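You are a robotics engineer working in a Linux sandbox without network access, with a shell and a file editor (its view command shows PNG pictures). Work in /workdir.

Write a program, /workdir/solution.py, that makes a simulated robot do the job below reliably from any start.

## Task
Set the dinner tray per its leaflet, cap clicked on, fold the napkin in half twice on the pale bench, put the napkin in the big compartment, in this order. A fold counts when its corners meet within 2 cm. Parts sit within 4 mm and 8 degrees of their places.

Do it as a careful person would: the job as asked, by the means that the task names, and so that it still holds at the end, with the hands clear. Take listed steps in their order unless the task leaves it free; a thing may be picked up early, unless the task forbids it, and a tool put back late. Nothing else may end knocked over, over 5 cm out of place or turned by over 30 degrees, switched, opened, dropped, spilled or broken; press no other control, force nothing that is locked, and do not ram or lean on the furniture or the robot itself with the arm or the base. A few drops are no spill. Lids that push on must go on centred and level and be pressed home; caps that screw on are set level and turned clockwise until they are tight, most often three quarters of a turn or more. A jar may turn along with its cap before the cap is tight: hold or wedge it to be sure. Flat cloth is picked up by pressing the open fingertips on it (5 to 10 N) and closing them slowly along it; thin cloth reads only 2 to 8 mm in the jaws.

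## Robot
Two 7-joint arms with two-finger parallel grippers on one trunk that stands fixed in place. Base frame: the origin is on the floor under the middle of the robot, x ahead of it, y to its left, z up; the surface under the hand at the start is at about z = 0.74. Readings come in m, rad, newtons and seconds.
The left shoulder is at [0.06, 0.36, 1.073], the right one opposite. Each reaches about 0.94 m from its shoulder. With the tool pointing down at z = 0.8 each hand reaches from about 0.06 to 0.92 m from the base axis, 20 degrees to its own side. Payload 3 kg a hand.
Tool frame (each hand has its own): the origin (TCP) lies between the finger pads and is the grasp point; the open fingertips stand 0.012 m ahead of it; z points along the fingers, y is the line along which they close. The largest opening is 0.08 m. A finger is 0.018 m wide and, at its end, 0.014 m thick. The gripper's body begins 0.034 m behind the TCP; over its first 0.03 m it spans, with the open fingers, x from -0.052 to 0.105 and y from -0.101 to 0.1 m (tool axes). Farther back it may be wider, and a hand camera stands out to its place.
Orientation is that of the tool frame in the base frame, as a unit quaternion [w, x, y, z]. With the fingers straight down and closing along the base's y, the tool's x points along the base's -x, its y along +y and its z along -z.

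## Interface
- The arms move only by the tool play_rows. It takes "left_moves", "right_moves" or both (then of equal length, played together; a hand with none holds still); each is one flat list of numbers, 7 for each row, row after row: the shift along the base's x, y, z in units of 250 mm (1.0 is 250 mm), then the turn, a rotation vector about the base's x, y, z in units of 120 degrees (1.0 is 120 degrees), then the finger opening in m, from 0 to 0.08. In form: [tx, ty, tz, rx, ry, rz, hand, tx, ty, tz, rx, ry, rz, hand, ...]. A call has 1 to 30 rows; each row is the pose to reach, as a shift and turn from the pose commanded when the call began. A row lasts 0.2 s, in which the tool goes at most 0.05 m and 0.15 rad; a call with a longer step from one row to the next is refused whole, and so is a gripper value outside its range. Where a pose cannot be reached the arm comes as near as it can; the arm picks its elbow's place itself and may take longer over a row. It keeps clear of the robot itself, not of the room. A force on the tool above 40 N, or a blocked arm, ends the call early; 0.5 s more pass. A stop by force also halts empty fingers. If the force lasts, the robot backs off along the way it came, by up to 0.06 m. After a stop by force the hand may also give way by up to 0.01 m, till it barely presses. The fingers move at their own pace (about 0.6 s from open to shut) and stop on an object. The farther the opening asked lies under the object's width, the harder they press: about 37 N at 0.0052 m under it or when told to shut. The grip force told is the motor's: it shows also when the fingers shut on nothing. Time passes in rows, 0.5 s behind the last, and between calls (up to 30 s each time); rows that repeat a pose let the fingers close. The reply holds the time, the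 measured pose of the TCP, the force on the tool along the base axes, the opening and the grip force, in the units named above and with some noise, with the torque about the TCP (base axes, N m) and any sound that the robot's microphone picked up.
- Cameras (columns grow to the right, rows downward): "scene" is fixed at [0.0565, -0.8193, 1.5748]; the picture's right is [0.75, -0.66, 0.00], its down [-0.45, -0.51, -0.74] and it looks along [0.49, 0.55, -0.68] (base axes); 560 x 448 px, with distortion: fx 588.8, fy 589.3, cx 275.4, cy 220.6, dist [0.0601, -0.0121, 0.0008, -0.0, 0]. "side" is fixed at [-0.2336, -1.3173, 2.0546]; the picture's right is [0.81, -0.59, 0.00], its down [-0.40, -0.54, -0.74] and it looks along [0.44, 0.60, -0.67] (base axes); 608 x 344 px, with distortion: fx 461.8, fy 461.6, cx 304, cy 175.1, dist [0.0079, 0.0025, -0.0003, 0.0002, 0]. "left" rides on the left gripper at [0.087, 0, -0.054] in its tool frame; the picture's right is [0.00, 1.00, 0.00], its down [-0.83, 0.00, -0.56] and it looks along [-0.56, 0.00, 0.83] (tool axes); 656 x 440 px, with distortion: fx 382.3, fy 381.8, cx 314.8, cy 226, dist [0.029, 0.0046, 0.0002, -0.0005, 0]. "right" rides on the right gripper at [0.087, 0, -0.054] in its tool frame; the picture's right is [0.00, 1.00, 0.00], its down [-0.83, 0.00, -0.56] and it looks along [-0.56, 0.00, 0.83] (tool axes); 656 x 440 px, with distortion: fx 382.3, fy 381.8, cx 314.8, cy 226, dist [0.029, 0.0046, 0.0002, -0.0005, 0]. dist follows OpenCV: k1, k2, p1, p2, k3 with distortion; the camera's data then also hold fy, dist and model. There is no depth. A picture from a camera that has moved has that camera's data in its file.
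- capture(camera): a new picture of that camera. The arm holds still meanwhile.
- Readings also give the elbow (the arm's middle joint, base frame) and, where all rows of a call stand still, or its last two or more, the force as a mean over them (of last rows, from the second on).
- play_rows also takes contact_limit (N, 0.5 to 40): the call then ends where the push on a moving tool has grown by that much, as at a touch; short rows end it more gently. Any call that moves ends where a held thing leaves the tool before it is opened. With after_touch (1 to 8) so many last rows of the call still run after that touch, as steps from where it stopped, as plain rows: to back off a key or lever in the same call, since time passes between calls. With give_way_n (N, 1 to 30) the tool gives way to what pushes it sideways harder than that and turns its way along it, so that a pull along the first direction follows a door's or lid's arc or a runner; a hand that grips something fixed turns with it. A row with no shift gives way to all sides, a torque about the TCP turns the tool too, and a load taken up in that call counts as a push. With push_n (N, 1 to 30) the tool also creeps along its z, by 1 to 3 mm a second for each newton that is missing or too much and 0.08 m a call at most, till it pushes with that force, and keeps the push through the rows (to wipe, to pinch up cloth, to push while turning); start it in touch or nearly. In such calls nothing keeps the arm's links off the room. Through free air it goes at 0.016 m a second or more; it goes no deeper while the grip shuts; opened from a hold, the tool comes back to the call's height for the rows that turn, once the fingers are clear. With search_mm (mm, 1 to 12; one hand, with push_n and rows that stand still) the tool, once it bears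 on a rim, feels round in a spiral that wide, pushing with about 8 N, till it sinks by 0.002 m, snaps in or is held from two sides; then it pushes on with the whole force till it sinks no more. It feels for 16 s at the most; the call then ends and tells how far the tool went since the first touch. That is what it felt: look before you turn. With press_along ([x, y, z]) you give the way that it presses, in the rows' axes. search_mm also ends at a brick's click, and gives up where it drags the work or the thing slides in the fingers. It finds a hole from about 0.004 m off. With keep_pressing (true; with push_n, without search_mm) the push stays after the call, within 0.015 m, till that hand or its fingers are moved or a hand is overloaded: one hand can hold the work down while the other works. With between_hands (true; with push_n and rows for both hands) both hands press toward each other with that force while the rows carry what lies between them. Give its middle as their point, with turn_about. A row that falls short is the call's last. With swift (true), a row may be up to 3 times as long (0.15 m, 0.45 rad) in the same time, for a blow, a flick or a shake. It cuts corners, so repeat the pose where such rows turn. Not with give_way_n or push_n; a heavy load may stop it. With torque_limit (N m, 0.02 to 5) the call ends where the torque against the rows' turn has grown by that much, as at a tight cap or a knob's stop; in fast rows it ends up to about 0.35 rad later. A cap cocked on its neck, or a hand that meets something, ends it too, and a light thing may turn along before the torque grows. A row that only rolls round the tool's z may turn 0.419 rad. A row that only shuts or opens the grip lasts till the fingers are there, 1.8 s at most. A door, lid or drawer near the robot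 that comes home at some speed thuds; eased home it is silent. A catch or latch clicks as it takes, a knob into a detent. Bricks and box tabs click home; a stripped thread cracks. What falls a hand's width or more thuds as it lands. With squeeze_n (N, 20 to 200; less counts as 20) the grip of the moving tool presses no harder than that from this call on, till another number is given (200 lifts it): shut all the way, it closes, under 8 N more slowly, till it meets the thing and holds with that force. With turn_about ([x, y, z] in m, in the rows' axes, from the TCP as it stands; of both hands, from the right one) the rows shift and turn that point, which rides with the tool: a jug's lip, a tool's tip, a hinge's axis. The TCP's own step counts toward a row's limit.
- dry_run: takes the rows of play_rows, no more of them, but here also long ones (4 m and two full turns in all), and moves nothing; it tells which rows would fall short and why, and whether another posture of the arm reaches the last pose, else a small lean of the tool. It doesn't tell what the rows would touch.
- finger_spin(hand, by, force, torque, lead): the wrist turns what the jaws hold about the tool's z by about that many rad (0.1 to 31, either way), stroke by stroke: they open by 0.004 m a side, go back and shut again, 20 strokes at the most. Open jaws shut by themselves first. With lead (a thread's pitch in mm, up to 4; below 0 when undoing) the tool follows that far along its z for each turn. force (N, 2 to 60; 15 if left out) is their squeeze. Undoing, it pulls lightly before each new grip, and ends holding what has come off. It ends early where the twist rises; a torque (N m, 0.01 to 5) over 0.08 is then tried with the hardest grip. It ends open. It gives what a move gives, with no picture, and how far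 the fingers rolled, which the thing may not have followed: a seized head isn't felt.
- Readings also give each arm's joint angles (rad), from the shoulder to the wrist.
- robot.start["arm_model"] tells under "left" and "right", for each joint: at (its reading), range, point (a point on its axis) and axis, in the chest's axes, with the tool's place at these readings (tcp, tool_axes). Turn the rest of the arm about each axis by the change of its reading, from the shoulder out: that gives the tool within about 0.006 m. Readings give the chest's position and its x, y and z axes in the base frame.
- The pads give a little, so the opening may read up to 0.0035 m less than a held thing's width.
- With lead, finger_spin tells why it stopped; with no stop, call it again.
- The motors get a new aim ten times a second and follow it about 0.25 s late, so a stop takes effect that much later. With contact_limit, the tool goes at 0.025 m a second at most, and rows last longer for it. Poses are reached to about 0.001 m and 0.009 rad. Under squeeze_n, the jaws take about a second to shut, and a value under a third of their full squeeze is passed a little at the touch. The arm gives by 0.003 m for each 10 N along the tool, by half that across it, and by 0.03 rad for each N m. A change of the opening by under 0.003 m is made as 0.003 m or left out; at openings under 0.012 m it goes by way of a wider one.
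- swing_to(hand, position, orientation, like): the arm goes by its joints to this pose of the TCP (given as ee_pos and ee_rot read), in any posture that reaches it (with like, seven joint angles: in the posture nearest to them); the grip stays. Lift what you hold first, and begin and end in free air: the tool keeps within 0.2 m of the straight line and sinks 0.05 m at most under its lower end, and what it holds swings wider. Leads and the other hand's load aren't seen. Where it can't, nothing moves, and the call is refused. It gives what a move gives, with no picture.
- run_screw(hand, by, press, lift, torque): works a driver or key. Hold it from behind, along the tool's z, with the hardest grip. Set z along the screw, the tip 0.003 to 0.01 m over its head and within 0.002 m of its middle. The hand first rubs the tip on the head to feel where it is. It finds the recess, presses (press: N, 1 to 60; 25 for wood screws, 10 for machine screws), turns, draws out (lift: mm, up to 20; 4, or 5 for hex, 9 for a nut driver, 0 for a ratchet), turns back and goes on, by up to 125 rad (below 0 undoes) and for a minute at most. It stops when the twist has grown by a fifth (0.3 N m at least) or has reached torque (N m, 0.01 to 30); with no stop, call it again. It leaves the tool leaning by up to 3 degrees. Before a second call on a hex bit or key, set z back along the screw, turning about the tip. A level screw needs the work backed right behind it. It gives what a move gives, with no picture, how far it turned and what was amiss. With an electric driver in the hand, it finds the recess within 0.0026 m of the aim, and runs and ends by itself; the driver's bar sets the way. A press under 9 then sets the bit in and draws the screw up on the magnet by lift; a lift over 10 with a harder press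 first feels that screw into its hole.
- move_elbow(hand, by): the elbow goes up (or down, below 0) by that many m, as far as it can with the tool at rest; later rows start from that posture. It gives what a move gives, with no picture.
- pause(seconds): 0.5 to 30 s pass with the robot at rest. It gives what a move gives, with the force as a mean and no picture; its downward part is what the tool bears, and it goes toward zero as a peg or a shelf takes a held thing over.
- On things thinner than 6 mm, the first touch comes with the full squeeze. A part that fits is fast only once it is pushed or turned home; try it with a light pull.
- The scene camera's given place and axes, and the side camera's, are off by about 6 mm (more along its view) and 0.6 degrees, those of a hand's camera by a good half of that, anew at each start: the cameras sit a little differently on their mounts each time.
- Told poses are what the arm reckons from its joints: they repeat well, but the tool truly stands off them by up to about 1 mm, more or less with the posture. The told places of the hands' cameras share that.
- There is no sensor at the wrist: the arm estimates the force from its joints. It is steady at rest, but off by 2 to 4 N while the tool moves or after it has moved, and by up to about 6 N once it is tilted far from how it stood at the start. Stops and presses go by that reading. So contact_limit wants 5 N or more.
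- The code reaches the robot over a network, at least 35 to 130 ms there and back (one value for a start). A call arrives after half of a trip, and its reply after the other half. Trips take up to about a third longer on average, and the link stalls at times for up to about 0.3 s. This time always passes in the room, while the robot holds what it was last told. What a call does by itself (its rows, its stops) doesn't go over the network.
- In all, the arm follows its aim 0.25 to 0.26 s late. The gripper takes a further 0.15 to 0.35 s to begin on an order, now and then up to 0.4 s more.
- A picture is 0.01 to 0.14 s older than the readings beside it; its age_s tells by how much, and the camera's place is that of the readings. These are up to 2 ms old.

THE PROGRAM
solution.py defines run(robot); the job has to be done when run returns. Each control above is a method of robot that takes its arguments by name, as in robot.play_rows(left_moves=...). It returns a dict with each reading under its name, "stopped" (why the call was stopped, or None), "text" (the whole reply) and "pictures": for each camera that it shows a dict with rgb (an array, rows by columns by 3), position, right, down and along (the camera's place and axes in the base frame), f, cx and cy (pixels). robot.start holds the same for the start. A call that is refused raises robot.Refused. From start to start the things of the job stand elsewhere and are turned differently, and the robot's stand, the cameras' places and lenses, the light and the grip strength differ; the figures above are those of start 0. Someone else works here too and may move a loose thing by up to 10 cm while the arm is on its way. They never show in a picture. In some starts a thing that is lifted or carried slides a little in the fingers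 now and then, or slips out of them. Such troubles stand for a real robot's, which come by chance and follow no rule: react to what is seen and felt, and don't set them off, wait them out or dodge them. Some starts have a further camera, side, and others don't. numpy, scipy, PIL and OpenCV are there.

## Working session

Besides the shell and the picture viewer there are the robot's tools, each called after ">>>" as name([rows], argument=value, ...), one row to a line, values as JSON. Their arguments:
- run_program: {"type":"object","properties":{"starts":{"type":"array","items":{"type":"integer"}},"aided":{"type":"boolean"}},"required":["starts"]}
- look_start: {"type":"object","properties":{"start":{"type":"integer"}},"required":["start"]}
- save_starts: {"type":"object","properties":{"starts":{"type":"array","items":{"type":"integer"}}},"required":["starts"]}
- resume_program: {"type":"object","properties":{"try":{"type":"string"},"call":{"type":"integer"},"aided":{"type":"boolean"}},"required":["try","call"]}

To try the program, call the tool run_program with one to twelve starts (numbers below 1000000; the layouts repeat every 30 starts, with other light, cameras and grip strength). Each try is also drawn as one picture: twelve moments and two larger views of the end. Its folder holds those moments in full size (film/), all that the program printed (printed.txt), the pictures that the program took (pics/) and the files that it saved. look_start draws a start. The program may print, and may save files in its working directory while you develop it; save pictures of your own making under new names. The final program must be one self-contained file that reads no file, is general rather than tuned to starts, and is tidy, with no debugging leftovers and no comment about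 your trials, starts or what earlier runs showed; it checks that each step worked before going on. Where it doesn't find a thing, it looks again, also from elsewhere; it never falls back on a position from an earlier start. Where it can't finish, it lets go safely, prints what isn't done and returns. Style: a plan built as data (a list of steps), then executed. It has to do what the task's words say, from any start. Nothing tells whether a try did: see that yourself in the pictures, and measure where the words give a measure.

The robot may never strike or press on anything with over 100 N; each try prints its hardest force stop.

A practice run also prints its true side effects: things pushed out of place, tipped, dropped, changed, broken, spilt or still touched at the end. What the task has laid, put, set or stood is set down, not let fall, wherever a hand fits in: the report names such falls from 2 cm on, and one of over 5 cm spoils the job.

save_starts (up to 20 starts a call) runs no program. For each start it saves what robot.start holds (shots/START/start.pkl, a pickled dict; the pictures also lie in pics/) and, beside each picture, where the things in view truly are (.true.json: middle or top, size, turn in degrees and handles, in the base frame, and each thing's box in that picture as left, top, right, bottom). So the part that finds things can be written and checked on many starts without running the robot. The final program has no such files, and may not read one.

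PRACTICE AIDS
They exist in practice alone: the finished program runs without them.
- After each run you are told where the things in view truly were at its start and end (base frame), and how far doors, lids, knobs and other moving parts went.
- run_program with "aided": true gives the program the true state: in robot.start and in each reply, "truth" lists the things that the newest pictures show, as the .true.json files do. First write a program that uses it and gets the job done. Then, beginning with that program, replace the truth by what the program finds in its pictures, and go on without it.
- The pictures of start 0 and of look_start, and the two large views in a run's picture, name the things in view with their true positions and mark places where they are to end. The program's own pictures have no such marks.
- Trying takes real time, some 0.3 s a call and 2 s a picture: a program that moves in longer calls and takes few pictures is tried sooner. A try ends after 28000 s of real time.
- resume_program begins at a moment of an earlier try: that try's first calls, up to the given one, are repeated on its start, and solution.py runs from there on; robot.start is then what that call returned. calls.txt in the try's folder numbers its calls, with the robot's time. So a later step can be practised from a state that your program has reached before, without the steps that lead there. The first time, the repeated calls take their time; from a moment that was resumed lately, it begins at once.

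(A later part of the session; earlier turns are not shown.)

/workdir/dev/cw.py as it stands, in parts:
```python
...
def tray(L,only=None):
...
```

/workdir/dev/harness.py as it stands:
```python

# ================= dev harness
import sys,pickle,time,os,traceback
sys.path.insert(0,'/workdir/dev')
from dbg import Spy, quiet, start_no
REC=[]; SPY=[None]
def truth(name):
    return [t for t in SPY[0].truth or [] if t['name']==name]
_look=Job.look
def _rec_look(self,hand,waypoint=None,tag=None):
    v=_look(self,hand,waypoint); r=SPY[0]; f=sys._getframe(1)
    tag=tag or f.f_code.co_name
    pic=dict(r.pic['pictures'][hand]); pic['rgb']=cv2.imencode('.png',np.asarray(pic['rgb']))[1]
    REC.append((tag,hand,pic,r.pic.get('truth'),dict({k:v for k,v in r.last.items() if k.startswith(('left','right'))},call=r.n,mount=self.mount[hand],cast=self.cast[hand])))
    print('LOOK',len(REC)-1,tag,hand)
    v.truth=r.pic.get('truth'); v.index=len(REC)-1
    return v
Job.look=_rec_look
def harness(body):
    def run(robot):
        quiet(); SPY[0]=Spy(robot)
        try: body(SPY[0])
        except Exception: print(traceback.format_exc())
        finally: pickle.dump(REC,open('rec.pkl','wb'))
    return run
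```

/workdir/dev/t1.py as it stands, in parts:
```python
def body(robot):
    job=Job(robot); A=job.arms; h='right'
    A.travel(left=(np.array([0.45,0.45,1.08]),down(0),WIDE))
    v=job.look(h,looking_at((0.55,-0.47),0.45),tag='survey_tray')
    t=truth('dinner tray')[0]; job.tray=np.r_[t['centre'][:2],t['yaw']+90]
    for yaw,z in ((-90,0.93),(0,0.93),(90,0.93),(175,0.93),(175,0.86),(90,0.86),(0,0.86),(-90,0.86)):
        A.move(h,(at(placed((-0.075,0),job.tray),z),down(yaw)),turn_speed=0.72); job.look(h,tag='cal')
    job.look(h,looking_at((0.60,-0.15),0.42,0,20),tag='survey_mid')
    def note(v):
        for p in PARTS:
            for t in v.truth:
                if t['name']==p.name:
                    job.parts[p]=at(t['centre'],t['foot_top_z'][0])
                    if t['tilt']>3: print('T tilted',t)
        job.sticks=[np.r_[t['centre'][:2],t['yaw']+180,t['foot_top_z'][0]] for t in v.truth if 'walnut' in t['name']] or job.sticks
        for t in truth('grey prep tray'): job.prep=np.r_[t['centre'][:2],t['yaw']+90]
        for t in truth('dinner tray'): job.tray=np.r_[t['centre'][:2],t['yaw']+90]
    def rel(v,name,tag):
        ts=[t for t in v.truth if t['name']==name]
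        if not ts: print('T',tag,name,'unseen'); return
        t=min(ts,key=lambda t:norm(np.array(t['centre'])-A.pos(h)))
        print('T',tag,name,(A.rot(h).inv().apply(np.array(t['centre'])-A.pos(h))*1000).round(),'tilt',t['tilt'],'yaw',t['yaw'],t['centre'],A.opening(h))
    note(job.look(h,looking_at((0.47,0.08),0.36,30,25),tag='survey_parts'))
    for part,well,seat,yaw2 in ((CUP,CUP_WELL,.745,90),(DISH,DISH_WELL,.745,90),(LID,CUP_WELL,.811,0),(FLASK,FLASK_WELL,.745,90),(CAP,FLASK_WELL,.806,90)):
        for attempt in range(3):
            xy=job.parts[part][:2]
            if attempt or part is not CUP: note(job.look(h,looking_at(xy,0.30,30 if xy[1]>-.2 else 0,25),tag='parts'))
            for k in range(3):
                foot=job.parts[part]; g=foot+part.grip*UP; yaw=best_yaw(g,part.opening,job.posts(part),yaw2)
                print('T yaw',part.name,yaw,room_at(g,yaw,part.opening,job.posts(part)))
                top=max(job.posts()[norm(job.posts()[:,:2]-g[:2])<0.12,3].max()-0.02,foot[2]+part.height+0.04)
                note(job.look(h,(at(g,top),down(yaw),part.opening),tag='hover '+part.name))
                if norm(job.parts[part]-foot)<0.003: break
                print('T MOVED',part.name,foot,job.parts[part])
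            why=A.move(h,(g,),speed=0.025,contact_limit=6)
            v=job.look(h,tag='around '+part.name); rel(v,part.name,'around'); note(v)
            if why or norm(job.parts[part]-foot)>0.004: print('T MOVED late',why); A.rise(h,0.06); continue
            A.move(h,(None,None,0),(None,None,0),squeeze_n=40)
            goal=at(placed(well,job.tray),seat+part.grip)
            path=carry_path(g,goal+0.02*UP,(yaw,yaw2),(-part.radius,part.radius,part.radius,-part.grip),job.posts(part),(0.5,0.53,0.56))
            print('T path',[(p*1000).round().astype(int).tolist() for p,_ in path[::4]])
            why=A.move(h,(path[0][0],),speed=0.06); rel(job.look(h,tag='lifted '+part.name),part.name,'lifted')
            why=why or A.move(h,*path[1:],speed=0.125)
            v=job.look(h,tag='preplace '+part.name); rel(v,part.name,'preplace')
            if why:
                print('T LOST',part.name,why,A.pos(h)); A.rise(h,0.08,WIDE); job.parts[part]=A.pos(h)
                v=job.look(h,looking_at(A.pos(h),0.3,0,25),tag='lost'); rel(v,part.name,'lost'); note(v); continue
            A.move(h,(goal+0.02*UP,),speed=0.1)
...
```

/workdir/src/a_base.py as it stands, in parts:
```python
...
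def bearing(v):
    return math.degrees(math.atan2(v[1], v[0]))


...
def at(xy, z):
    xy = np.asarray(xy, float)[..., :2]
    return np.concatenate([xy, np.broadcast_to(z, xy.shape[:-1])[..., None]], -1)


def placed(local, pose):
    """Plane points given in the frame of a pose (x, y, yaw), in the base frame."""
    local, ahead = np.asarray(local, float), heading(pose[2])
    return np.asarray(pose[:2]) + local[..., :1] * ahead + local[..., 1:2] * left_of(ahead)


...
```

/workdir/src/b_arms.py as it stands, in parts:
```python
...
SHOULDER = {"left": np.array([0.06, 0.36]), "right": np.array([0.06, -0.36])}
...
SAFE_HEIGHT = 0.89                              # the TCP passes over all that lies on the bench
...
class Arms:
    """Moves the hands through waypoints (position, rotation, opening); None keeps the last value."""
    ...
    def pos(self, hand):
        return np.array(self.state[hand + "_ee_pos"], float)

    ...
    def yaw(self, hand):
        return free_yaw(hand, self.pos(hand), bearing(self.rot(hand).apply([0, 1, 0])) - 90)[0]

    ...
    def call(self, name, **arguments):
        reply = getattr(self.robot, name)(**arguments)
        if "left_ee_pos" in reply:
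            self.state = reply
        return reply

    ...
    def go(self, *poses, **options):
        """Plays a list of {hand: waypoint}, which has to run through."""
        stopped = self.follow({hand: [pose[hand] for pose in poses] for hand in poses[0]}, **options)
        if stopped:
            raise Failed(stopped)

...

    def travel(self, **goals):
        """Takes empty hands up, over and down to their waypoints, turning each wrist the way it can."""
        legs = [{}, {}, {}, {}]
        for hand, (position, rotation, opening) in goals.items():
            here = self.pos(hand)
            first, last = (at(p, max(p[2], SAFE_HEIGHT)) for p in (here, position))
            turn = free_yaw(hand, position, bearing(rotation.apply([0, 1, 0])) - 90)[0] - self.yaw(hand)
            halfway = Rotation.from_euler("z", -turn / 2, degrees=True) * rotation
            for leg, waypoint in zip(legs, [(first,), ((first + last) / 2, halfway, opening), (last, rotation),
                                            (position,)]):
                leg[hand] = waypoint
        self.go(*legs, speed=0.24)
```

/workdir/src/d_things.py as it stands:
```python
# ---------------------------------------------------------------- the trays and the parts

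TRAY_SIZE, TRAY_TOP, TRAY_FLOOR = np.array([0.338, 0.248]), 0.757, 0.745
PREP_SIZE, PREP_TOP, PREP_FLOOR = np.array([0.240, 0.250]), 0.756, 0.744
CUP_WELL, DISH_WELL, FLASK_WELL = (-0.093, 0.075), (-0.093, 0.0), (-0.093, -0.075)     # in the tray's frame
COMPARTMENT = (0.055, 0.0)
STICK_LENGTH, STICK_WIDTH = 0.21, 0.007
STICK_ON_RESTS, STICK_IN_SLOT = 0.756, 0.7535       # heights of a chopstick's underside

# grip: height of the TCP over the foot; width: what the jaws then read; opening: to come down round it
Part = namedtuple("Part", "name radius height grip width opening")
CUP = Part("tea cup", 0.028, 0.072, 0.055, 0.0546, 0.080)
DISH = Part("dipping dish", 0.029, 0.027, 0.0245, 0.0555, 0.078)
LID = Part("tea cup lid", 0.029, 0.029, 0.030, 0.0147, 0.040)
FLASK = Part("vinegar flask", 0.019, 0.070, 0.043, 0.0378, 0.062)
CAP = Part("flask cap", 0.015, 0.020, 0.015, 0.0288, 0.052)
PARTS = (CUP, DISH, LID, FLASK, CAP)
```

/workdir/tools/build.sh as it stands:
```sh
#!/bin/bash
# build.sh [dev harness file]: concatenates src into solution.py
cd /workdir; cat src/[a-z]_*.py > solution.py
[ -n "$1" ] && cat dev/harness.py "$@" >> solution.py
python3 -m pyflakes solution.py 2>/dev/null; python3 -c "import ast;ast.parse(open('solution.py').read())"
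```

```bash
cd /workdir && python3 - <<'E'
s=open('src/b_arms.py').read()
s=s.replace('''    def travel(self, **goals):
''','''    def straighten(self, hand, slack=0.7):
        """Brings the elbow back over the line from shoulder to hand, if it has wandered off."""
        joints = self.state[hand + "_joint angles"]
        toward = math.radians(bearing(self.pos(hand)[:2] - SHOULDER[hand]))
        if max(abs(joints[2]), abs(joints[4])) > slack:
            self.go({hand: (at(self.pos(hand), max(self.pos(hand)[2], SAFE_HEIGHT + 0.06)),)})
            roll = toward - math.radians(self.yaw(hand))
            side = 1 if hand == "right" else -1
            self.call("swing_to", hand=hand, position=self.state[hand + "_ee_pos"],
                      orientation=self.state[hand + "_ee_rot"],
                      like=[side * toward, joints[1], 0.0, joints[3], 0.0, joints[5], side * roll])

    def travel(self, **goals):
''').replace('''        for hand, (position, rotation, opening) in goals.items():
            here''','''        for hand, (position, rotation, opening) in goals.items():
            self.straighten(hand)
            here''')
open('src/b_arms.py','w').write(s)
s=open('dev/t1.py').read()
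s=s.replace("t=truth('dinner tray')[0]; job.tray=np.r_[t['centre'][:2],t['yaw']+90]","t=truth('big compartment')[0]; job.tray=np.r_[np.array(t['top'][:2])-(0.055,0),t['yaw']+90]")
s=s.replace("for t in truth('dinner tray'): job.tray=np.r_[t['centre'][:2],t['yaw']+90]","for t in truth('big compartment'): job.tray=np.r_[np.array(t['top'][:2])-(0.055,0),t['yaw']+90]")
s=s.replace("        for t in truth('grey prep tray'): job.prep=np.r_[t['centre'][:2],t['yaw']+90]\n","        if job.prep is None: t=truth('dipping dish')[0]; job.prep=np.r_[placed((0.003,0.002),np.r_[t['centre'][:2],t['yaw']+90]),t['yaw']+90]\n")
s=s.replace("((-90,0.93),(0,0.93),(90,0.93),(175,0.93),(175,0.86),(90,0.86),(0,0.86),(-90,0.86))","((-60,0.94),(30,0.94),(120,0.94),(120,0.86),(30,0.86),(-60,0.86))").replace("placed((-0.075,0),job.tray),z","placed((-0.03,0),job.tray),z")
s=s.replace("(0.5,0.53,0.56)","job.tray[0]+np.array([-0.02,0.01,0.04])").replace("0.36,30,25","0.36,30,15").replace("else 0,25","else 0,10")
open('dev/t1.py','w').write(s)
E
tools/build.sh dev/t1.py; python3 - <<'E'
import pickle
S=pickle.load(open('/workdir/shots/0/start.pkl','rb'))
for h in('left','right'): print(S['arm_model'][h]['range'],S['arm_model'][h]['axis'])
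E
```

```text
[[-2.86234, 2.86234], [-1.72788, 1.72788], [-2.86234, 2.86234], [0.10472, 3.03687], [-2.86234, 2.86234], [-0.57596, 3.12414], [-3.64774, 2.07694]] [[0.0, 0.0, -1.0], [0.0949, 0.9955, 0.0], [-0.1318, 0.0126, -0.9912], [0.0907, 0.9959, 0.0006], [-0.7584, 0.0687, 0.6481], [0.0902, 0.9959, 0.0], [0.0004, 0.0, 1.0]]
[[-2.86234, 2.86234], [-1.72788, 1.72788], [-2.86234, 2.86234], [0.10472, 3.03687], [-2.86234, 2.86234], [-0.57596, 3.12414], [-3.64774, 2.07694]] [[0.0, 0.0, 1.0], [-0.064, 0.9979, 0.0], [-0.116, -0.0074, 0.9932], [-0.1203, 0.9927, -0.0066], [0.8717, 0.1025, -0.4792], [-0.1175, 0.9931, -0.0015], [0.0003, -0.0014, -1.0]]
```

>>> run_program(starts=[5], aided=true)

```text
start 5: the program ran to its end; ended at 243 s after 152 calls; force stops 0; side effects: none; picture: runs/070_start5/film.png
truly, at the start (base frame, m): tea cup middle [0.445, 0.169, 0.78], turned -91.0 degrees; dipping dish middle [0.444, 0.087, 0.757], turned -91.0 degrees; vinegar flask middle [0.442, 0.011, 0.779], turned -91.0 degrees; tea cup lid middle [0.522, 0.128, 0.758], turned -91.0 degrees; walnut chopstick middle [0.355, 0.09, 0.759], turned -91.0 degrees; walnut chopstick middle [0.389, 0.089, 0.759], turned -91.0 degrees; flask cap middle [0.521, 0.038, 0.754], turned -91.0 degrees; napkin middle [0.672, 0.264, 0.757], its own corners [[0.613, 0.327, 0.741], [0.594, 0.187, 0.741], [0.751, 0.198, 0.741], [0.734, 0.344, 0.741]], 25% lying open; pale bench top [0.696, -0.25, 0.74], turned -90.0 degrees; big compartment top [0.576, -0.525, 0.745], turned -90.0 degrees; grey prep tray middle [0.447, 0.089, 0.748], turned -91.0 degrees; dinner tray leaflet middle [0.857, -0.282, 0.873], turned -105.0 degrees; bamboo peg middle [0.509, 0.525, 0.791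], turned -90.0 degrees; bamboo peg middle [0.553, 0.525, 0.791], turned -90.0 degrees; dinner tray middle [0.521, -0.525, 0.748], turned -90.0 degrees; bamboo peg middle [0.597, 0.525, 0.791], turned -90.0 degrees
truly, at the end (base frame, m): tea cup middle [0.429, -0.45, 0.781], turned -91.0 degrees; dipping dish middle [0.428, -0.524, 0.758], turned -135.0 degrees; vinegar flask middle [0.428, -0.601, 0.78], turned -91.0 degrees; tea cup lid middle [0.428, -0.45, 0.825], turned -91.0 degrees; walnut chopstick middle [0.367, -0.525, 0.757], turned -90.0 degrees; walnut chopstick middle [0.379, -0.526, 0.757], turned -90.0 degrees; flask cap middle [0.428, -0.601, 0.816], turned -26.0 degrees; napkin middle [0.672, 0.264, 0.757], its own corners [[0.613, 0.327, 0.741], [0.594, 0.187, 0.741], [0.751, 0.198, 0.741], [0.734, 0.344, 0.741]], 25% lying open; big compartment top [0.576, -0.525, 0.745], turned -90.0 degrees; dinner tray middle [0.521, -0.525, 0.748], turned -90.0 degrees; bamboo peg middle [0.509, 0.525, 0.791], turned -90.0 degrees; bamboo peg middle [0.553, 0.525, 0.791], turned -90.0 degrees; bamboo peg middle [0.597, 0.525, 0.791], turned -90.0 degrees; bamboo peg middle [0.597, 0.57, 0.791], turned -90.0 degrees; peg block middle [0.531, 0.547, 0.749], turned -90.0 degrees; chopstick cup middle [0.686, 0.548, 0.79], turned -90.0 degrees
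```

```bash
cd /workdir; grep -E "^T|swing|Error|SHORT" runs/070_start5/log.txt | cut -c1-200
```

```text
T yaw tea cup 90 0.012
T around tea cup [ 0.  0. 19.] tilt 0 yaw -91.0 [0.445, 0.169, 0.78] 0.08
T path [[445, 169, 838], [524, 169, 838], [531, 97, 838], [531, 19, 829], [531, -60, 822], [531, -139, 822], [531, -218, 822], [531, -297, 822], [531, -376, 822], [527, -450, 822], [448, -450, 822]]
T lifted tea cup [ 0.  0. 19.] tilt 0 yaw -91.0 [0.444, 0.169, 0.819] 0.0546
T preplace tea cup [ 1.  0. 19.] tilt 1 yaw -91.0 [0.427, -0.451, 0.803] 0.0546
T touch stopped in row 5 (right hand): [ 0.3 -0.5  0. ]
T placed tea cup [-1. -0. 76.] tilt 0 yaw -91.0 [0.428, -0.45, 0.781] 0.0686
T yaw dipping dish 130 0.004271396840533976
T around dipping dish [ 0. -1. 11.] tilt 0 yaw -91.0 [0.444, 0.087, 0.757] 0.0796
T path [[444, 87, 798], [522, 87, 808], [531, 18, 798], [531, -61, 792], [531, -139, 792], [531, -217, 792], [531, -295, 792], [531, -374, 793], [531, -452, 793], [526, -525, 793], [448, -525, 792]]
T lifted dipping dish [-1.  0. 11.] tilt 0 yaw -91.0 [0.444, 0.087, 0.787] 0.0555
T preplace dipping dish [-0. -0. 10.] tilt 0 yaw -135.0 [0.428, -0.525, 0.781] 0.0549
T touch stopped in row 5 (right hand): [ 0.3 -0.1  2.4]
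T placed dipping dish [-0. -0. 75.] tilt 0 yaw -135.0 [0.428, -0.524, 0.758] 0.0689
T yaw tea cup lid 0 0.012
  #55 swing_to {'hand': 'right', 'position': [0.4713, 0.0988, 0.9722], 'orientation': [-0.087, -0.259, 0.962, -0.026], 'like': [0.8403937946650447, 0.613, 0.0, 1.73, 0.0, 1.246, 0.31395295468359186]} 
T around tea cup lid [-0.  0. 16.] tilt 0 yaw -91.0 [0.522, 0.128, 0.758] 0.0399
T path [[522, 128, 797], [531, 58, 804], [531, -21, 804], [531, -100, 797], [531, -178, 797], [531, -257, 797], [531, -336, 797], [531, -415, 816], [487, -450, 857]]
T lifted tea cup lid [ 0. -0. 15.] tilt 0 yaw -91.0 [0.522, 0.127, 0.782] 0.0148
T preplace tea cup lid [ 0.  0. 15.] tilt 0 yaw -91.0 [0.428, -0.45, 0.846] 0.0148
T touch stopped in row 5 (right hand): [-0.1  0.1 -1.1]
T placed tea cup lid [-0.  0. 54.] tilt 0 yaw -91.0 [0.428, -0.45, 0.825] 0.0288
T yaw vinegar flask 90 0.012
T around vinegar flask [-0.  0.  8.] tilt 0 yaw -91.0 [0.442, 0.011, 0.779] 0.0616
T path [[442, 11, 810], [520, 11, 817], [531, -57, 810], [531, -135, 810], [531, -213, 810], [531, -292, 810], [531, -370, 815], [531, -448, 815], [531, -527, 815], [526, -600, 810], [448, -600, 810]]
T lifted vinegar flask [-1.  0.  7.] tilt 0 yaw -91.0 [0.442, 0.011, 0.803] 0.0378
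T preplace vinegar flask [-1. -0.  7.] tilt 0 yaw -91.0 [0.428, -0.599, 0.802] 0.0378
T touch stopped in row 5 (right hand): [-0.4 -0.7 -0.1]
T placed vinegar flask [-0. -1. 74.] tilt 0 yaw -90.0 [0.428, -0.6, 0.78] 0.0518
T yaw flask cap 25 0.012
  #91 swing_to {'hand': 'right', 'position': [0.4702, 0.0082, 0.9723], 'orientation': [-0.081, -0.256, 0.963, -0.024], 'like': [0.7312374119184546, 0.372, 0.0, 2.021, 0.0, 1.107, 0.2111814066758727]} 
T around flask cap [0. 1. 6.] tilt 0 yaw -91.0 [0.521, 0.038, 0.754] 0.0518
T path [[521, 38, 782], [531, -31, 782], [531, -110, 782], [531, -189, 782], [531, -268, 782], [531, -347, 801], [531, -426, 815], [531, -505, 815], [531, -584, 809], [468, -600, 840]]
T lifted flask cap [0. 0. 5.] tilt 0 yaw -91.0 [0.52, 0.038, 0.776] 0.0289
T preplace flask cap [0. 0. 5.] tilt 1 yaw -26.0 [0.427, -0.601, 0.836] 0.029
T touch stopped in row 5 (right hand): [0.2 0.2 0.9]
T cap [ 1.  -1.4  0.2] False
T placed flask cap [ 1. -0. 39.] tilt 0 yaw -26.0 [0.428, -0.601, 0.816] 0.043
  #111 swing_to {'hand': 'right', 'position': [0.3842, 0.09, 0.9543], 'orientation': [-0.215, -0.002, 0.977, -0.002], 'like': [0.9468376434636667, 0.421, 0.0, 1.939, 0.0, 1.171, 0.9420732337905674]} r
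T hover walnut chopstick [ 0.  0. 81.] tilt 0 yaw -91.0 [0.389, 0.089, 0.759] 0.022
T around walnut chopstick [ 0.  0. 10.] tilt 0 yaw -91.0 [0.389, 0.089, 0.759] 0.022
T path [[389, 89, 786], [364, 35, 786], [364, -45, 786], [364, -124, 786], [364, -203, 780], [364, -282, 787], [364, -362, 815], [364, -441, 837], [364, -520, 823]]
T lifted walnut chopstick [ 0.  0. 11.] tilt 0 yaw -91.0 [0.388, 0.089, 0.776] 0.0055
T preplace walnut chopstick [-0. -0. 10.] tilt 0 yaw -90.0 [0.379, -0.525, 0.78] 0.0055
T touch None [ 0.  -0.3 -0.3]
T placed walnut chopstick [  1.   1. 102.] tilt 0 yaw -90.0 [0.379, -0.526, 0.757] 0.0125
  #131 swing_to {'hand': 'right', 'position': [0.3841, 0.0897, 0.9551], 'orientation': [-0.217, -0.002, 0.976, 0.001], 'like': [0.9472124712882312, 0.494, 0.0, 1.943, 0.0, 1.169, 0.9437413050283849]} 
T hover walnut chopstick [ 0. -0. 81.] tilt 0 yaw -91.0 [0.355, 0.09, 0.759] 0.0216
T around walnut chopstick [ 1. -0. 11.] tilt 0 yaw -91.0 [0.355, 0.09, 0.759] 0.0216
T path [[355, 90, 780], [352, 14, 780], [352, -65, 780], [352, -144, 780], [352, -223, 780], [352, -303, 780], [352, -382, 815], [352, -461, 815], [367, -525, 815]]
T lifted walnut chopstick [ 0.  0. 10.] tilt 0 yaw -91.0 [0.356, 0.089, 0.77] 0.0055
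T preplace walnut chopstick [ 1. -0. 11.] tilt 0 yaw -90.0 [0.368, -0.526, 0.783] 0.0055
T touch None [-0.3  0.1  0.6]
T placed walnut chopstick [  1.  -0. 107.] tilt 0 yaw -90.0 [0.367, -0.525, 0.757] 0.0125
  #150 swing_to {'hand': 'right', 'position': [0.3665, -0.5245, 0.9498], 'orientation': [-0.002, 0.708, -0.707, 0.002], 'like': [-0.49308490476959216, 0.305, 0.0, 2.855, 0.0, 0.475, -2.06529467018595]
T end [('a cup', [0.429, -0.45, 0.781], 0), (' dish', [0.428, -0.524, 0.758], 0), ('flask', [0.428, -0.601, 0.78], 0), ('p lid', [0.428, -0.45, 0.825], 0), ('stick', [0.367, -0.525, 0.757], 0), ('stic
```

```bash
cd /workdir && sed -i 's/0.027, 0.0245, 0.0555/0.027, 0.0265, 0.0557/' src/d_things.py && tools/build.sh dev/t1.py; grep -o "rt=[0-9.]*" runs/070_start5/log.txt | cut -c4- | paste -sd+ | python3 -c "print(eval(input()))"
```

```text
381.8999999999998
```

>>> run_program(starts=[6,9,10,12,20,23,41,47,56,63], aided=true)

```text
start 6: the program ran to its end; ended at 271 s after 180 calls; force stops 0; side effects: none; picture: runs/071_start6/film.png
truly, at the start (base frame, m): tea cup middle [0.442, 0.18, 0.78], turned -86.0 degrees; dipping dish middle [0.449, 0.098, 0.757], turned -86.0 degrees; vinegar flask middle [0.455, 0.022, 0.779], turned -86.0 degrees; tea cup lid middle [0.523, 0.146, 0.758], turned -86.0 degrees; walnut chopstick middle [0.36, 0.093, 0.759], turned -86.0 degrees; walnut chopstick middle [0.394, 0.096, 0.759], turned -86.0 degrees; flask cap middle [0.53, 0.057, 0.754], turned -86.0 degrees; napkin middle [0.672, 0.265, 0.757], its own corners [[0.613, 0.327, 0.741], [0.594, 0.187, 0.741], [0.751, 0.199, 0.741], [0.734, 0.344, 0.741]], 25% lying open; pale bench top [0.696, -0.25, 0.74], turned -90.0 degrees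; big compartment top [0.576, -0.525, 0.745], turned -90.0 degrees; bamboo peg middle [0.553, 0.525, 0.791], turned -90.0 degrees; bamboo peg middle [0.597, 0.525, 0.791], turned -90.0 degrees; bamboo peg middle [0.509, 0.525, 0.791], turned -90.0 degrees; bamboo peg middle [0.465, 0.525, 0.791], turned -90.0 degrees; bamboo peg middle [0.553, 0.57, 0.791], turned -90.0 degrees; bamboo peg middle [0.597, 0.57, 0.791], turned -90.0 degrees
truly, at the end (base frame, m): tea cup middle [0.428, -0.45, 0.781], turned -85.0 degrees; dipping dish middle [0.429, -0.525, 0.758], turned -45.0 degrees; vinegar flask middle [0.428, -0.6, 0.78], turned -85.0 degrees; tea cup lid middle [0.427, -0.45, 0.825], turned -85.0 degrees; walnut chopstick middle [0.352, 0.035, 0.752], turned -86.0 degrees; walnut chopstick middle [0.379, -0.525, 0.757], turned -90.0 degrees; flask cap middle [0.428, -0.6, 0.816], turned -25.0 degrees; napkin middle [0.672, 0.265, 0.757], its own corners [[0.613, 0.327, 0.741], [0.594, 0.187, 0.741], [0.751, 0.199, 0.741], [0.734, 0.344, 0.741]], 25% lying open; pale bench top [0.696, -0.25, 0.74], turned -90.0 degrees; big compartment top [0.576, -0.525, 0.745], turned -90.0 degrees; dinner tray middle [0.521, -0.525, 0.748], turned -90.0 degrees; bamboo peg middle [0.509, 0.525, 0.791], turned -90.0 degrees; bamboo peg middle [0.553, 0.525, 0.791], turned -90.0 degrees; bamboo peg middle [0.509, 0.57, 0.791], turned -90.0 degrees; bamboo peg middle [0.553, 0.57, 0.791], turned -90.0 degrees; bamboo peg middle [0.597, 0.525, 0.791], turned -90.0 degrees

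start 9: the program ran to its end; ended at 242 s after 156 calls; force stops 0; side effects: none; picture: runs/071_start9/film.png
truly, at the start (base frame, m): tea cup middle [0.429, 0.186, 0.78], turned -89.0 degrees; dipping dish middle [0.43, 0.104, 0.757], turned -89.0 degrees; vinegar flask middle [0.431, 0.028, 0.779], turned -89.0 degrees; tea cup lid middle [0.507, 0.147, 0.758], turned -89.0 degrees; walnut chopstick middle [0.341, 0.105, 0.759], turned -89.0 degrees; walnut chopstick middle [0.375, 0.105, 0.759], turned -89.0 degrees; flask cap middle [0.508, 0.057, 0.754], turned -89.0 degrees; napkin middle [0.672, 0.265, 0.757], its own corners [[0.613, 0.327, 0.741], [0.594, 0.187, 0.741], [0.751, 0.199, 0.741], [0.734, 0.344, 0.741]], 25% lying open; pale bench top [0.696, -0.25, 0.74], turned -90.0 degrees; big compartment top [0.576, -0.525, 0.745], turned -90.0 degrees; dinner tray leaflet middle [0.87, -0.243, 0.873], turned -84.0 degrees; bamboo peg middle [0.597, 0.525, 0.791], turned -90.0 degrees; bamboo peg middle [0.553, 0.525, 0.791], turned -90.0 degrees; dinner tray middle [0.521, -0.525, 0.748], turned -90.0 degrees; bamboo peg middle [0.509, 0.525, 0.791], turned -90.0 degrees; chopstick cup middle [0.686, 0.548, 0.79], turned -90.0 degrees
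truly, at the end (base frame, m): tea cup middle [0.428, -0.45, 0.781], turned -90.0 degrees; dipping dish middle [0.429, -0.525, 0.758], turned -49.0 degrees; vinegar flask middle [0.429, -0.6, 0.78], turned -89.0 degrees; tea cup lid middle [0.428, -0.45, 0.825], turned -142.0 degrees; walnut chopstick middle [0.366, -0.525, 0.757], turned -90.0 degrees; walnut chopstick middle [0.379, -0.525, 0.757], turned -90.0 degrees; flask cap middle [0.429, -0.6, 0.816], turned -25.0 degrees; napkin middle [0.672, 0.265, 0.757], its own corners [[0.613, 0.327, 0.741], [0.594, 0.187, 0.741], [0.751, 0.199, 0.741], [0.734, 0.344, 0.741]], 25% lying open; pale bench top [0.696, -0.25, 0.74], turned -90.0 degrees; big compartment top [0.576, -0.525, 0.745], turned -90.0 degrees; dinner tray middle [0.521, -0.525, 0.748], turned -90.0 degrees; bamboo peg middle [0.465, 0.525, 0.791], turned -90.0 degrees; bamboo peg middle [0.509, 0.525, 0.791], turned -90.0 degrees; bamboo peg middle [0.465, 0.57, 0.791], turned -90.0 degrees; bamboo peg middle [0.553, 0.525, 0.791], turned -90.0 degrees; bamboo peg middle [0.509, 0.57, 0.791], turned -90.0 degrees

start 10: the program ran to its end; ended at 235 s after 150 calls; force stops 0; side effects: none; picture: runs/071_start10/film.png
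truly, at the start (base frame, m): tea cup middle [0.456, 0.187, 0.78], turned -95.0 degrees; dipping dish middle [0.448, 0.105, 0.757], turned -95.0 degrees; vinegar flask middle [0.441, 0.03, 0.779], turned -95.0 degrees; tea cup lid middle [0.53, 0.14, 0.758], turned -95.0 degrees; walnut chopstick middle [0.36, 0.116, 0.759], turned -95.0 degrees; walnut chopstick middle [0.394, 0.112, 0.759], turned -95.0 degrees; flask cap middle [0.521, 0.05, 0.754], turned -95.0 degrees; napkin middle [0.672, 0.265, 0.757], its own corners [[0.613, 0.327, 0.741], [0.594, 0.187, 0.741], [0.751, 0.199, 0.741], [0.734, 0.344, 0.741]], 25% lying open; pale bench top [0.696, -0.25, 0.74], turned -90.0 degrees; big compartment top [0.576, -0.525, 0.745], turned -90.0 degrees; grey prep tray middle [0.451, 0.107, 0.748], turned -95.0 degrees; bamboo peg middle [0.597, 0.525, 0.791], turned -90.0 degrees; bamboo peg middle [0.553, 0.525, 0.791], turned -90.0 degrees; bamboo peg middle [0.509, 0.525, 0.791], turned -90.0 degrees; dinner tray middle [0.521, -0.525, 0.748], turned -90.0 degrees; bamboo peg middle [0.465, 0.525, 0.791], turned -90.0 degrees
truly, at the end (base frame, m): tea cup middle [0.428, -0.45, 0.781], turned -95.0 degrees; dipping dish middle [0.429, -0.525, 0.758], turned -131.0 degrees; vinegar flask middle [0.43, -0.601, 0.78], turned -95.0 degrees; tea cup lid middle [0.429, -0.45, 0.825], turned -95.0 degrees; walnut chopstick middle [0.367, -0.525, 0.757], turned -90.0 degrees; walnut chopstick middle [0.38, -0.525, 0.757], turned -90.0 degrees; flask cap middle [0.43, -0.601, 0.816], turned -156.0 degrees; napkin middle [0.672, 0.265, 0.757], its own corners [[0.613, 0.327, 0.741], [0.594, 0.187, 0.741], [0.751, 0.199, 0.741], [0.734, 0.344, 0.741]], 25%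 lying open; pale bench top [0.696, -0.25, 0.74], turned -90.0 degrees; big compartment top [0.576, -0.525, 0.745], turned -90.0 degrees; dinner tray middle [0.521, -0.525, 0.748], turned -90.0 degrees; bamboo peg middle [0.465, 0.525, 0.791], turned -90.0 degrees; bamboo peg middle [0.509, 0.525, 0.791], turned -90.0 degrees; bamboo peg middle [0.465, 0.57, 0.791], turned -90.0 degrees; bamboo peg middle [0.553, 0.525, 0.791], turned -90.0 degrees; bamboo peg middle [0.509, 0.57, 0.791], turned -90.0 degrees

start 12: the program ran to its end; ended at 234 s after 150 calls; force stops 0; side effects: none; picture: runs/071_start12/film.png
truly, at the start (base frame, m): tea cup middle [0.441, 0.177, 0.78], turned -93.0 degrees; dipping dish middle [0.438, 0.095, 0.757], turned -93.0 degrees; vinegar flask middle [0.434, 0.019, 0.779], turned -93.0 degrees; tea cup lid middle [0.517, 0.133, 0.758], turned -93.0 degrees; walnut chopstick middle [0.349, 0.101, 0.759], turned -93.0 degrees; walnut chopstick middle [0.383, 0.1, 0.759], turned -93.0 degrees; flask cap middle [0.513, 0.044, 0.754], turned -93.0 degrees; napkin middle [0.672, 0.265, 0.757], its own corners [[0.613, 0.327, 0.741], [0.594, 0.187, 0.741], [0.751, 0.199, 0.741], [0.734, 0.344, 0.741]], 25% lying open; pale bench top [0.696, -0.25, 0.74], turned -90.0 degrees; big compartment top [0.576, -0.525, 0.745], turned -90.0 degrees; grey prep tray middle [0.441, 0.097, 0.748], turned -93.0 degrees; dinner tray leaflet middle [0.748, -0.129, 0.873], turned -89.0 degrees; bamboo peg middle [0.597, 0.525, 0.791], turned -90.0 degrees; bamboo peg middle [0.553, 0.525, 0.791], turned -90.0 degrees; bamboo peg middle [0.509, 0.525, 0.791], turned -90.0 degrees; bamboo peg middle [0.465, 0.525, 0.791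], turned -90.0 degrees
truly, at the end (base frame, m): tea cup middle [0.427, -0.45, 0.781], turned -93.0 degrees; dipping dish middle [0.429, -0.525, 0.758], turned -47.0 degrees; vinegar flask middle [0.428, -0.6, 0.78], turned -93.0 degrees; tea cup lid middle [0.427, -0.451, 0.825], turned -93.0 degrees; walnut chopstick middle [0.367, -0.525, 0.757], turned -90.0 degrees; walnut chopstick middle [0.379, -0.525, 0.757], turned -90.0 degrees; flask cap middle [0.428, -0.6, 0.816], turned -153.0 degrees; napkin middle [0.672, 0.265, 0.757], its own corners [[0.613, 0.327, 0.741], [0.594, 0.187, 0.741], [0.751, 0.199, 0.741], [0.734, 0.344, 0.741]], 25% lying open; big compartment top [0.576, -0.525, 0.745], turned -90.0 degrees; dinner tray middle [0.521, -0.525, 0.748], turned -90.0 degrees; bamboo peg middle [0.465, 0.525, 0.791], turned -90.0 degrees; bamboo peg middle [0.509, 0.525, 0.791], turned -90.0 degrees; bamboo peg middle [0.465, 0.57, 0.791], turned -90.0 degrees; bamboo peg middle [0.553, 0.525, 0.791], turned -90.0 degrees; bamboo peg middle [0.509, 0.57, 0.791], turned -90.0 degrees; bamboo peg middle [0.553, 0.57, 0.791], turned -90.0 degrees

start 20: the program ran to its end; ended at 283 s after 198 calls; force stops 0; side effects: none; picture: runs/071_start20/film.png
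truly, at the start (base frame, m): tea cup middle [0.495, 0.222, 0.78], turned -86.0 degrees; dipping dish middle [0.5, 0.14, 0.757], turned -86.0 degrees; vinegar flask middle [0.505, 0.064, 0.779], turned -86.0 degrees; tea cup lid middle [0.576, 0.187, 0.758], turned -86.0 degrees; walnut chopstick middle [0.411, 0.137, 0.759], turned -86.0 degrees; walnut chopstick middle [0.445, 0.139, 0.759], turned -86.0 degrees; flask cap middle [0.581, 0.097, 0.754], turned -86.0 degrees; napkin middle [0.722, 0.315, 0.757], its own corners [[0.663, 0.377, 0.741], [0.644, 0.237, 0.741], [0.801, 0.249, 0.741], [0.784, 0.394, 0.741]], 25% lying open; pale bench top [0.746, -0.2, 0.74], turned -90.0 degrees; big compartment top [0.626, -0.475, 0.745], turned -90.0 degrees; grey prep tray middle [0.503, 0.142, 0.748], turned -86.0 degrees; bamboo peg middle [0.515, 0.575, 0.791], turned -90.0 degrees; bamboo peg middle [0.559, 0.575, 0.791], turned -90.0 degrees; bamboo peg middle [0.603, 0.575, 0.791], turned -90.0 degrees; bamboo peg middle [0.647, 0.575, 0.791], turned -90.0 degrees; bamboo peg middle [0.515, 0.62, 0.791], turned -90.0 degrees
truly, at the end (base frame, m): tea cup middle [0.483, -0.398, 0.781], turned -87.0 degrees; dipping dish middle [0.484, -0.473, 0.758], turned -146.0 degrees; vinegar flask middle [0.487, -0.548, 0.773], turned 178.0 degrees; tea cup lid middle [0.483, -0.398, 0.825], turned -143.0 degrees; walnut chopstick middle [0.42, -0.475, 0.757], turned -90.0 degrees; walnut chopstick middle [0.429, -0.474, 0.757], turned -89.0 degrees; flask cap middle [0.541, -0.572, 0.755], turned -172.0 degrees; napkin middle [0.722, 0.315, 0.757], its own corners [[0.663, 0.377, 0.741], [0.644, 0.237, 0.741], [0.801, 0.249, 0.741], [0.784, 0.394, 0.741]],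 25% lying open; pale bench top [0.746, -0.2, 0.74], turned -90.0 degrees; big compartment top [0.632, -0.474, 0.745], turned -90.0 degrees; dinner tray middle [0.577, -0.474, 0.748], turned -90.0 degrees; bamboo peg middle [0.515, 0.575, 0.791], turned -90.0 degrees; bamboo peg middle [0.559, 0.575, 0.791], turned -90.0 degrees; bamboo peg middle [0.515, 0.62, 0.791], turned -90.0 degrees; bamboo peg middle [0.603, 0.575, 0.791], turned -90.0 degrees; bamboo peg middle [0.559, 0.62, 0.791], turned -90.0 degrees

start 23: the program ran to its end; ended at 230 s after 154 calls; force stops 0; side effects: none; picture: runs/071_start23/film.png
truly, at the start (base frame, m): tea cup middle [0.437, 0.182, 0.78], turned -88.0 degrees; dipping dish middle [0.44, 0.1, 0.757], turned -88.0 degrees; vinegar flask middle [0.442, 0.024, 0.779], turned -88.0 degrees; tea cup lid middle [0.516, 0.144, 0.758], turned -88.0 degrees; walnut chopstick middle [0.351, 0.099, 0.759], turned -88.0 degrees; walnut chopstick middle [0.385, 0.1, 0.759], turned -88.0 degrees; flask cap middle [0.519, 0.054, 0.754], turned -88.0 degrees; napkin middle [0.672, 0.265, 0.757], its own corners [[0.613, 0.327, 0.741], [0.594, 0.187, 0.741], [0.751, 0.199, 0.741], [0.734, 0.344, 0.741]], 25% lying open; pale bench top [0.696, -0.25, 0.74], turned -90.0 degrees; big compartment top [0.576, -0.525, 0.745], turned -90.0 degrees; grey prep tray middle [0.443, 0.102, 0.748], turned -88.0 degrees; dinner tray leaflet middle [0.871, -0.22, 0.873], turned -102.0 degrees; bamboo peg middle [0.553, 0.525, 0.791], turned -90.0 degrees; bamboo peg middle [0.509, 0.525, 0.791], turned -90.0 degrees; bamboo peg middle [0.597, 0.525, 0.791], turned -90.0 degrees; bamboo peg middle [0.465, 0.525, 0.791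], turned -90.0 degrees
truly, at the end (base frame, m): tea cup middle [0.432, -0.45, 0.781], turned -88.0 degrees; dipping dish middle [0.432, -0.524, 0.758], turned -45.0 degrees; vinegar flask middle [0.431, -0.6, 0.78], turned -88.0 degrees; tea cup lid middle [0.432, -0.45, 0.825], turned -89.0 degrees; walnut chopstick middle [0.372, -0.525, 0.757], turned -90.0 degrees; walnut chopstick middle [0.381, -0.525, 0.757], turned -90.0 degrees; flask cap middle [0.431, -0.6, 0.816], turned -23.0 degrees; napkin middle [0.672, 0.265, 0.757], its own corners [[0.613, 0.327, 0.741], [0.594, 0.187, 0.741], [0.751, 0.199, 0.741], [0.734, 0.344, 0.741]], 25% lying open; big compartment top [0.581, -0.525, 0.745], turned -90.0 degrees; dinner tray middle [0.526, -0.525, 0.748], turned -90.0 degrees; bamboo peg middle [0.465, 0.525, 0.791], turned -90.0 degrees; bamboo peg middle [0.509, 0.525, 0.791], turned -90.0 degrees; bamboo peg middle [0.465, 0.57, 0.791], turned -90.0 degrees; bamboo peg middle [0.553, 0.525, 0.791], turned -90.0 degrees; bamboo peg middle [0.509, 0.57, 0.791], turned -90.0 degrees; bamboo peg middle [0.553, 0.57, 0.791], turned -90.0 degrees

start 41: the program ran to its end; ended at 256 s after 158 calls; force stops 0; side effects: none; picture: runs/071_start41/film.png
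truly, at the start (base frame, m): tea cup middle [0.459, 0.198, 0.78], turned -90.0 degrees; dipping dish middle [0.46, 0.116, 0.757], turned -90.0 degrees; vinegar flask middle [0.46, 0.04, 0.779], turned -90.0 degrees; tea cup lid middle [0.537, 0.158, 0.758], turned -90.0 degrees; walnut chopstick middle [0.371, 0.117, 0.759], turned -90.0 degrees; walnut chopstick middle [0.405, 0.117, 0.759], turned -90.0 degrees; flask cap middle [0.538, 0.068, 0.754], turned -90.0 degrees; napkin middle [0.672, 0.264, 0.757], its own corners [[0.613, 0.327, 0.741], [0.594, 0.187, 0.741], [0.751, 0.198, 0.741], [0.734, 0.344, 0.741]], 25% lying open; pale bench top [0.696, -0.25, 0.74], turned -90.0 degrees; big compartment top [0.576, -0.525, 0.745], turned -90.0 degrees; bamboo peg middle [0.597, 0.525, 0.791], turned -90.0 degrees; bamboo peg middle [0.553, 0.525, 0.791], turned -90.0 degrees; bamboo peg middle [0.509, 0.525, 0.791], turned -90.0 degrees; bamboo peg middle [0.465, 0.525, 0.791], turned -90.0 degrees; bamboo peg middle [0.597, 0.57, 0.791], turned -90.0 degrees; bamboo peg middle [0.553, 0.57, 0.791], turned -90.0 degrees
truly, at the end (base frame, m): tea cup middle [0.429, -0.45, 0.781], turned -89.0 degrees; dipping dish middle [0.428, -0.525, 0.758], turned -130.0 degrees; vinegar flask middle [0.429, -0.601, 0.78], turned -90.0 degrees; tea cup lid middle [0.429, -0.45, 0.825], turned -81.0 degrees; walnut chopstick middle [0.367, -0.525, 0.757], turned -90.0 degrees; walnut chopstick middle [0.379, -0.526, 0.757], turned -90.0 degrees; flask cap middle [0.429, -0.601, 0.816], turned -24.0 degrees; napkin middle [0.672, 0.264, 0.757], its own corners [[0.613, 0.327, 0.741], [0.594, 0.187, 0.741], [0.751, 0.198, 0.741], [0.734, 0.344, 0.741]], 25% lying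 open; pale bench top [0.696, -0.25, 0.74], turned -90.0 degrees; big compartment top [0.576, -0.525, 0.745], turned -90.0 degrees; dinner tray middle [0.521, -0.525, 0.748], turned -90.0 degrees; bamboo peg middle [0.465, 0.525, 0.791], turned -90.0 degrees; bamboo peg middle [0.509, 0.525, 0.791], turned -90.0 degrees; bamboo peg middle [0.465, 0.57, 0.791], turned -90.0 degrees; bamboo peg middle [0.553, 0.525, 0.791], turned -90.0 degrees; bamboo peg middle [0.509, 0.57, 0.791], turned -90.0 degrees

start 47: the program ran to its end; ended at 238 s after 156 calls; force stops 0; side effects: none; picture: runs/071_start47/film.png
truly, at the start (base frame, m): tea cup middle [0.431, 0.166, 0.78], turned -90.0 degrees; dipping dish middle [0.432, 0.084, 0.757], turned -90.0 degrees; vinegar flask middle [0.432, 0.008, 0.779], turned -90.0 degrees; tea cup lid middle [0.509, 0.127, 0.758], turned -90.0 degrees; walnut chopstick middle [0.343, 0.086, 0.759], turned -90.0 degrees; walnut chopstick middle [0.377, 0.086, 0.759], turned -90.0 degrees; flask cap middle [0.51, 0.037, 0.754], turned -90.0 degrees; napkin middle [0.672, 0.264, 0.757], its own corners [[0.613, 0.327, 0.741], [0.594, 0.187, 0.741], [0.751, 0.198, 0.741], [0.734, 0.344, 0.741]], 25% lying open; pale bench top [0.696, -0.25, 0.74], turned -90.0 degrees; big compartment top [0.576, -0.525, 0.745], turned -90.0 degrees; grey prep tray middle [0.435, 0.086, 0.748], turned -90.0 degrees; dinner tray leaflet middle [0.77, -0.17, 0.873], turned -93.0 degrees; bamboo peg middle [0.553, 0.525, 0.791], turned -90.0 degrees; bamboo peg middle [0.509, 0.525, 0.791], turned -90.0 degrees; bamboo peg middle [0.597, 0.525, 0.791], turned -90.0 degrees; bamboo peg middle [0.465, 0.525, 0.791], turned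 -90.0 degrees
truly, at the end (base frame, m): tea cup middle [0.428, -0.449, 0.781], turned -89.0 degrees; dipping dish middle [0.428, -0.525, 0.758], turned -130.0 degrees; vinegar flask middle [0.429, -0.6, 0.78], turned -89.0 degrees; tea cup lid middle [0.428, -0.45, 0.825], turned -90.0 degrees; walnut chopstick middle [0.367, -0.525, 0.757], turned -90.0 degrees; walnut chopstick middle [0.38, -0.525, 0.757], turned -90.0 degrees; flask cap middle [0.429, -0.6, 0.816], turned -24.0 degrees; napkin middle [0.672, 0.264, 0.757], its own corners [[0.613, 0.327, 0.741], [0.594, 0.187, 0.741], [0.751, 0.198, 0.741], [0.734, 0.344, 0.741]], 25% lying open; pale bench top [0.696, -0.25, 0.74], turned -90.0 degrees; big compartment top [0.576, -0.525, 0.745], turned -90.0 degrees; dinner tray middle [0.521, -0.525, 0.748], turned -90.0 degrees; bamboo peg middle [0.465, 0.525, 0.791], turned -90.0 degrees; bamboo peg middle [0.509, 0.525, 0.791], turned -90.0 degrees; bamboo peg middle [0.465, 0.57, 0.791], turned -90.0 degrees; bamboo peg middle [0.553, 0.525, 0.791], turned -90.0 degrees; bamboo peg middle [0.509, 0.57, 0.791], turned -90.0 degrees

start 56: the program ran to its end; ended at 233 s after 152 calls; force stops 0; side effects: none; picture: runs/071_start56/film.png
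truly, at the start (base frame, m): tea cup middle [0.45, 0.179, 0.78], turned -91.0 degrees; dipping dish middle [0.448, 0.097, 0.757], turned -91.0 degrees; vinegar flask middle [0.446, 0.021, 0.779], turned -91.0 degrees; tea cup lid middle [0.527, 0.137, 0.758], turned -91.0 degrees; walnut chopstick middle [0.359, 0.101, 0.759], turned -91.0 degrees; walnut chopstick middle [0.393, 0.1, 0.759], turned -91.0 degrees; flask cap middle [0.524, 0.047, 0.754], turned -91.0 degrees; napkin middle [0.672, 0.265, 0.757], its own corners [[0.613, 0.327, 0.741], [0.594, 0.187, 0.741], [0.751, 0.199, 0.741], [0.734, 0.344, 0.741]], 25% lying open; pale bench top [0.696, -0.25, 0.74], turned -90.0 degrees; big compartment top [0.576, -0.525, 0.745], turned -90.0 degrees; grey prep tray middle [0.451, 0.099, 0.748], turned -91.0 degrees; bamboo peg middle [0.553, 0.525, 0.791], turned -90.0 degrees; bamboo peg middle [0.509, 0.525, 0.791], turned -90.0 degrees; bamboo peg middle [0.597, 0.525, 0.791], turned -90.0 degrees; bamboo peg middle [0.465, 0.525, 0.791], turned -90.0 degrees; dinner tray middle [0.521, -0.525, 0.748], turned -90.0 degrees
truly, at the end (base frame, m): tea cup middle [0.429, -0.449, 0.781], turned -91.0 degrees; dipping dish middle [0.429, -0.526, 0.758], turned -135.0 degrees; vinegar flask middle [0.429, -0.6, 0.78], turned -91.0 degrees; tea cup lid middle [0.429, -0.45, 0.825], turned -96.0 degrees; walnut chopstick middle [0.367, -0.524, 0.757], turned -90.0 degrees; walnut chopstick middle [0.38, -0.524, 0.757], turned -90.0 degrees; flask cap middle [0.429, -0.6, 0.816], turned -26.0 degrees; napkin middle [0.672, 0.265, 0.757], its own corners [[0.613, 0.327, 0.741], [0.594, 0.187, 0.741], [0.751, 0.199, 0.741], [0.734, 0.344, 0.741]], 25%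 lying open; big compartment top [0.576, -0.525, 0.745], turned -90.0 degrees; dinner tray middle [0.521, -0.525, 0.748], turned -90.0 degrees; bamboo peg middle [0.465, 0.525, 0.791], turned -90.0 degrees; bamboo peg middle [0.509, 0.525, 0.791], turned -90.0 degrees; bamboo peg middle [0.465, 0.57, 0.791], turned -90.0 degrees; bamboo peg middle [0.553, 0.525, 0.791], turned -90.0 degrees; bamboo peg middle [0.509, 0.57, 0.791], turned -90.0 degrees; bamboo peg middle [0.553, 0.57, 0.791], turned -90.0 degrees

start 63: the program ran to its end; ended at 236 s after 159 calls; force stops 0; side effects: none; picture: runs/071_start63/film.png
truly, at the start (base frame, m): tea cup middle [0.434, 0.193, 0.78], turned -90.0 degrees; dipping dish middle [0.434, 0.111, 0.757], turned -90.0 degrees; vinegar flask middle [0.433, 0.035, 0.779], turned -90.0 degrees; tea cup lid middle [0.512, 0.152, 0.758], turned -90.0 degrees; walnut chopstick middle [0.345, 0.113, 0.759], turned -90.0 degrees; walnut chopstick middle [0.379, 0.113, 0.759], turned -90.0 degrees; flask cap middle [0.511, 0.062, 0.754], turned -90.0 degrees; napkin middle [0.672, 0.265, 0.757], its own corners [[0.613, 0.327, 0.741], [0.594, 0.187, 0.741], [0.751, 0.199, 0.741], [0.734, 0.344, 0.741]], 25% lying open; pale bench top [0.696, -0.25, 0.74], turned -90.0 degrees; big compartment top [0.576, -0.525, 0.745], turned -90.0 degrees; grey prep tray middle [0.437, 0.113, 0.748], turned -90.0 degrees; dinner tray leaflet middle [0.826, -0.26, 0.873], turned -95.0 degrees; dinner tray middle [0.521, -0.525, 0.748], turned -90.0 degrees; bamboo peg middle [0.597, 0.525, 0.791], turned -90.0 degrees; bamboo peg middle [0.553, 0.525, 0.791], turned -90.0 degrees; bamboo peg middle [0.509, 0.525,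 0.791], turned -90.0 degrees
truly, at the end (base frame, m): tea cup middle [0.432, -0.45, 0.781], turned -90.0 degrees; dipping dish middle [0.431, -0.524, 0.758], turned -131.0 degrees; vinegar flask middle [0.476, 0.006, 0.763], turned -91.0 degrees; tea cup lid middle [0.432, -0.449, 0.825], turned -90.0 degrees; walnut chopstick middle [0.37, -0.524, 0.757], turned -90.0 degrees; walnut chopstick middle [0.382, -0.526, 0.757], turned -90.0 degrees; flask cap middle [0.428, -0.599, 0.76], turned -18.0 degrees; napkin middle [0.672, 0.265, 0.757], its own corners [[0.613, 0.327, 0.741], [0.594, 0.187, 0.741], [0.751, 0.199, 0.741], [0.734, 0.344, 0.741]], 25% lying open; pale bench top [0.696, -0.25, 0.74], turned -90.0 degrees; big compartment top [0.579, -0.525, 0.745], turned -90.0 degrees; dinner tray middle [0.524, -0.525, 0.748], turned -90.0 degrees; bamboo peg middle [0.465, 0.525, 0.791], turned -90.0 degrees; bamboo peg middle [0.509, 0.525, 0.791], turned -90.0 degrees; bamboo peg middle [0.465, 0.57, 0.791], turned -90.0 degrees; bamboo peg middle [0.553, 0.525, 0.791], turned -90.0 degrees; bamboo peg middle [0.509, 0.57, 0.791], turned -90.0 degrees
```

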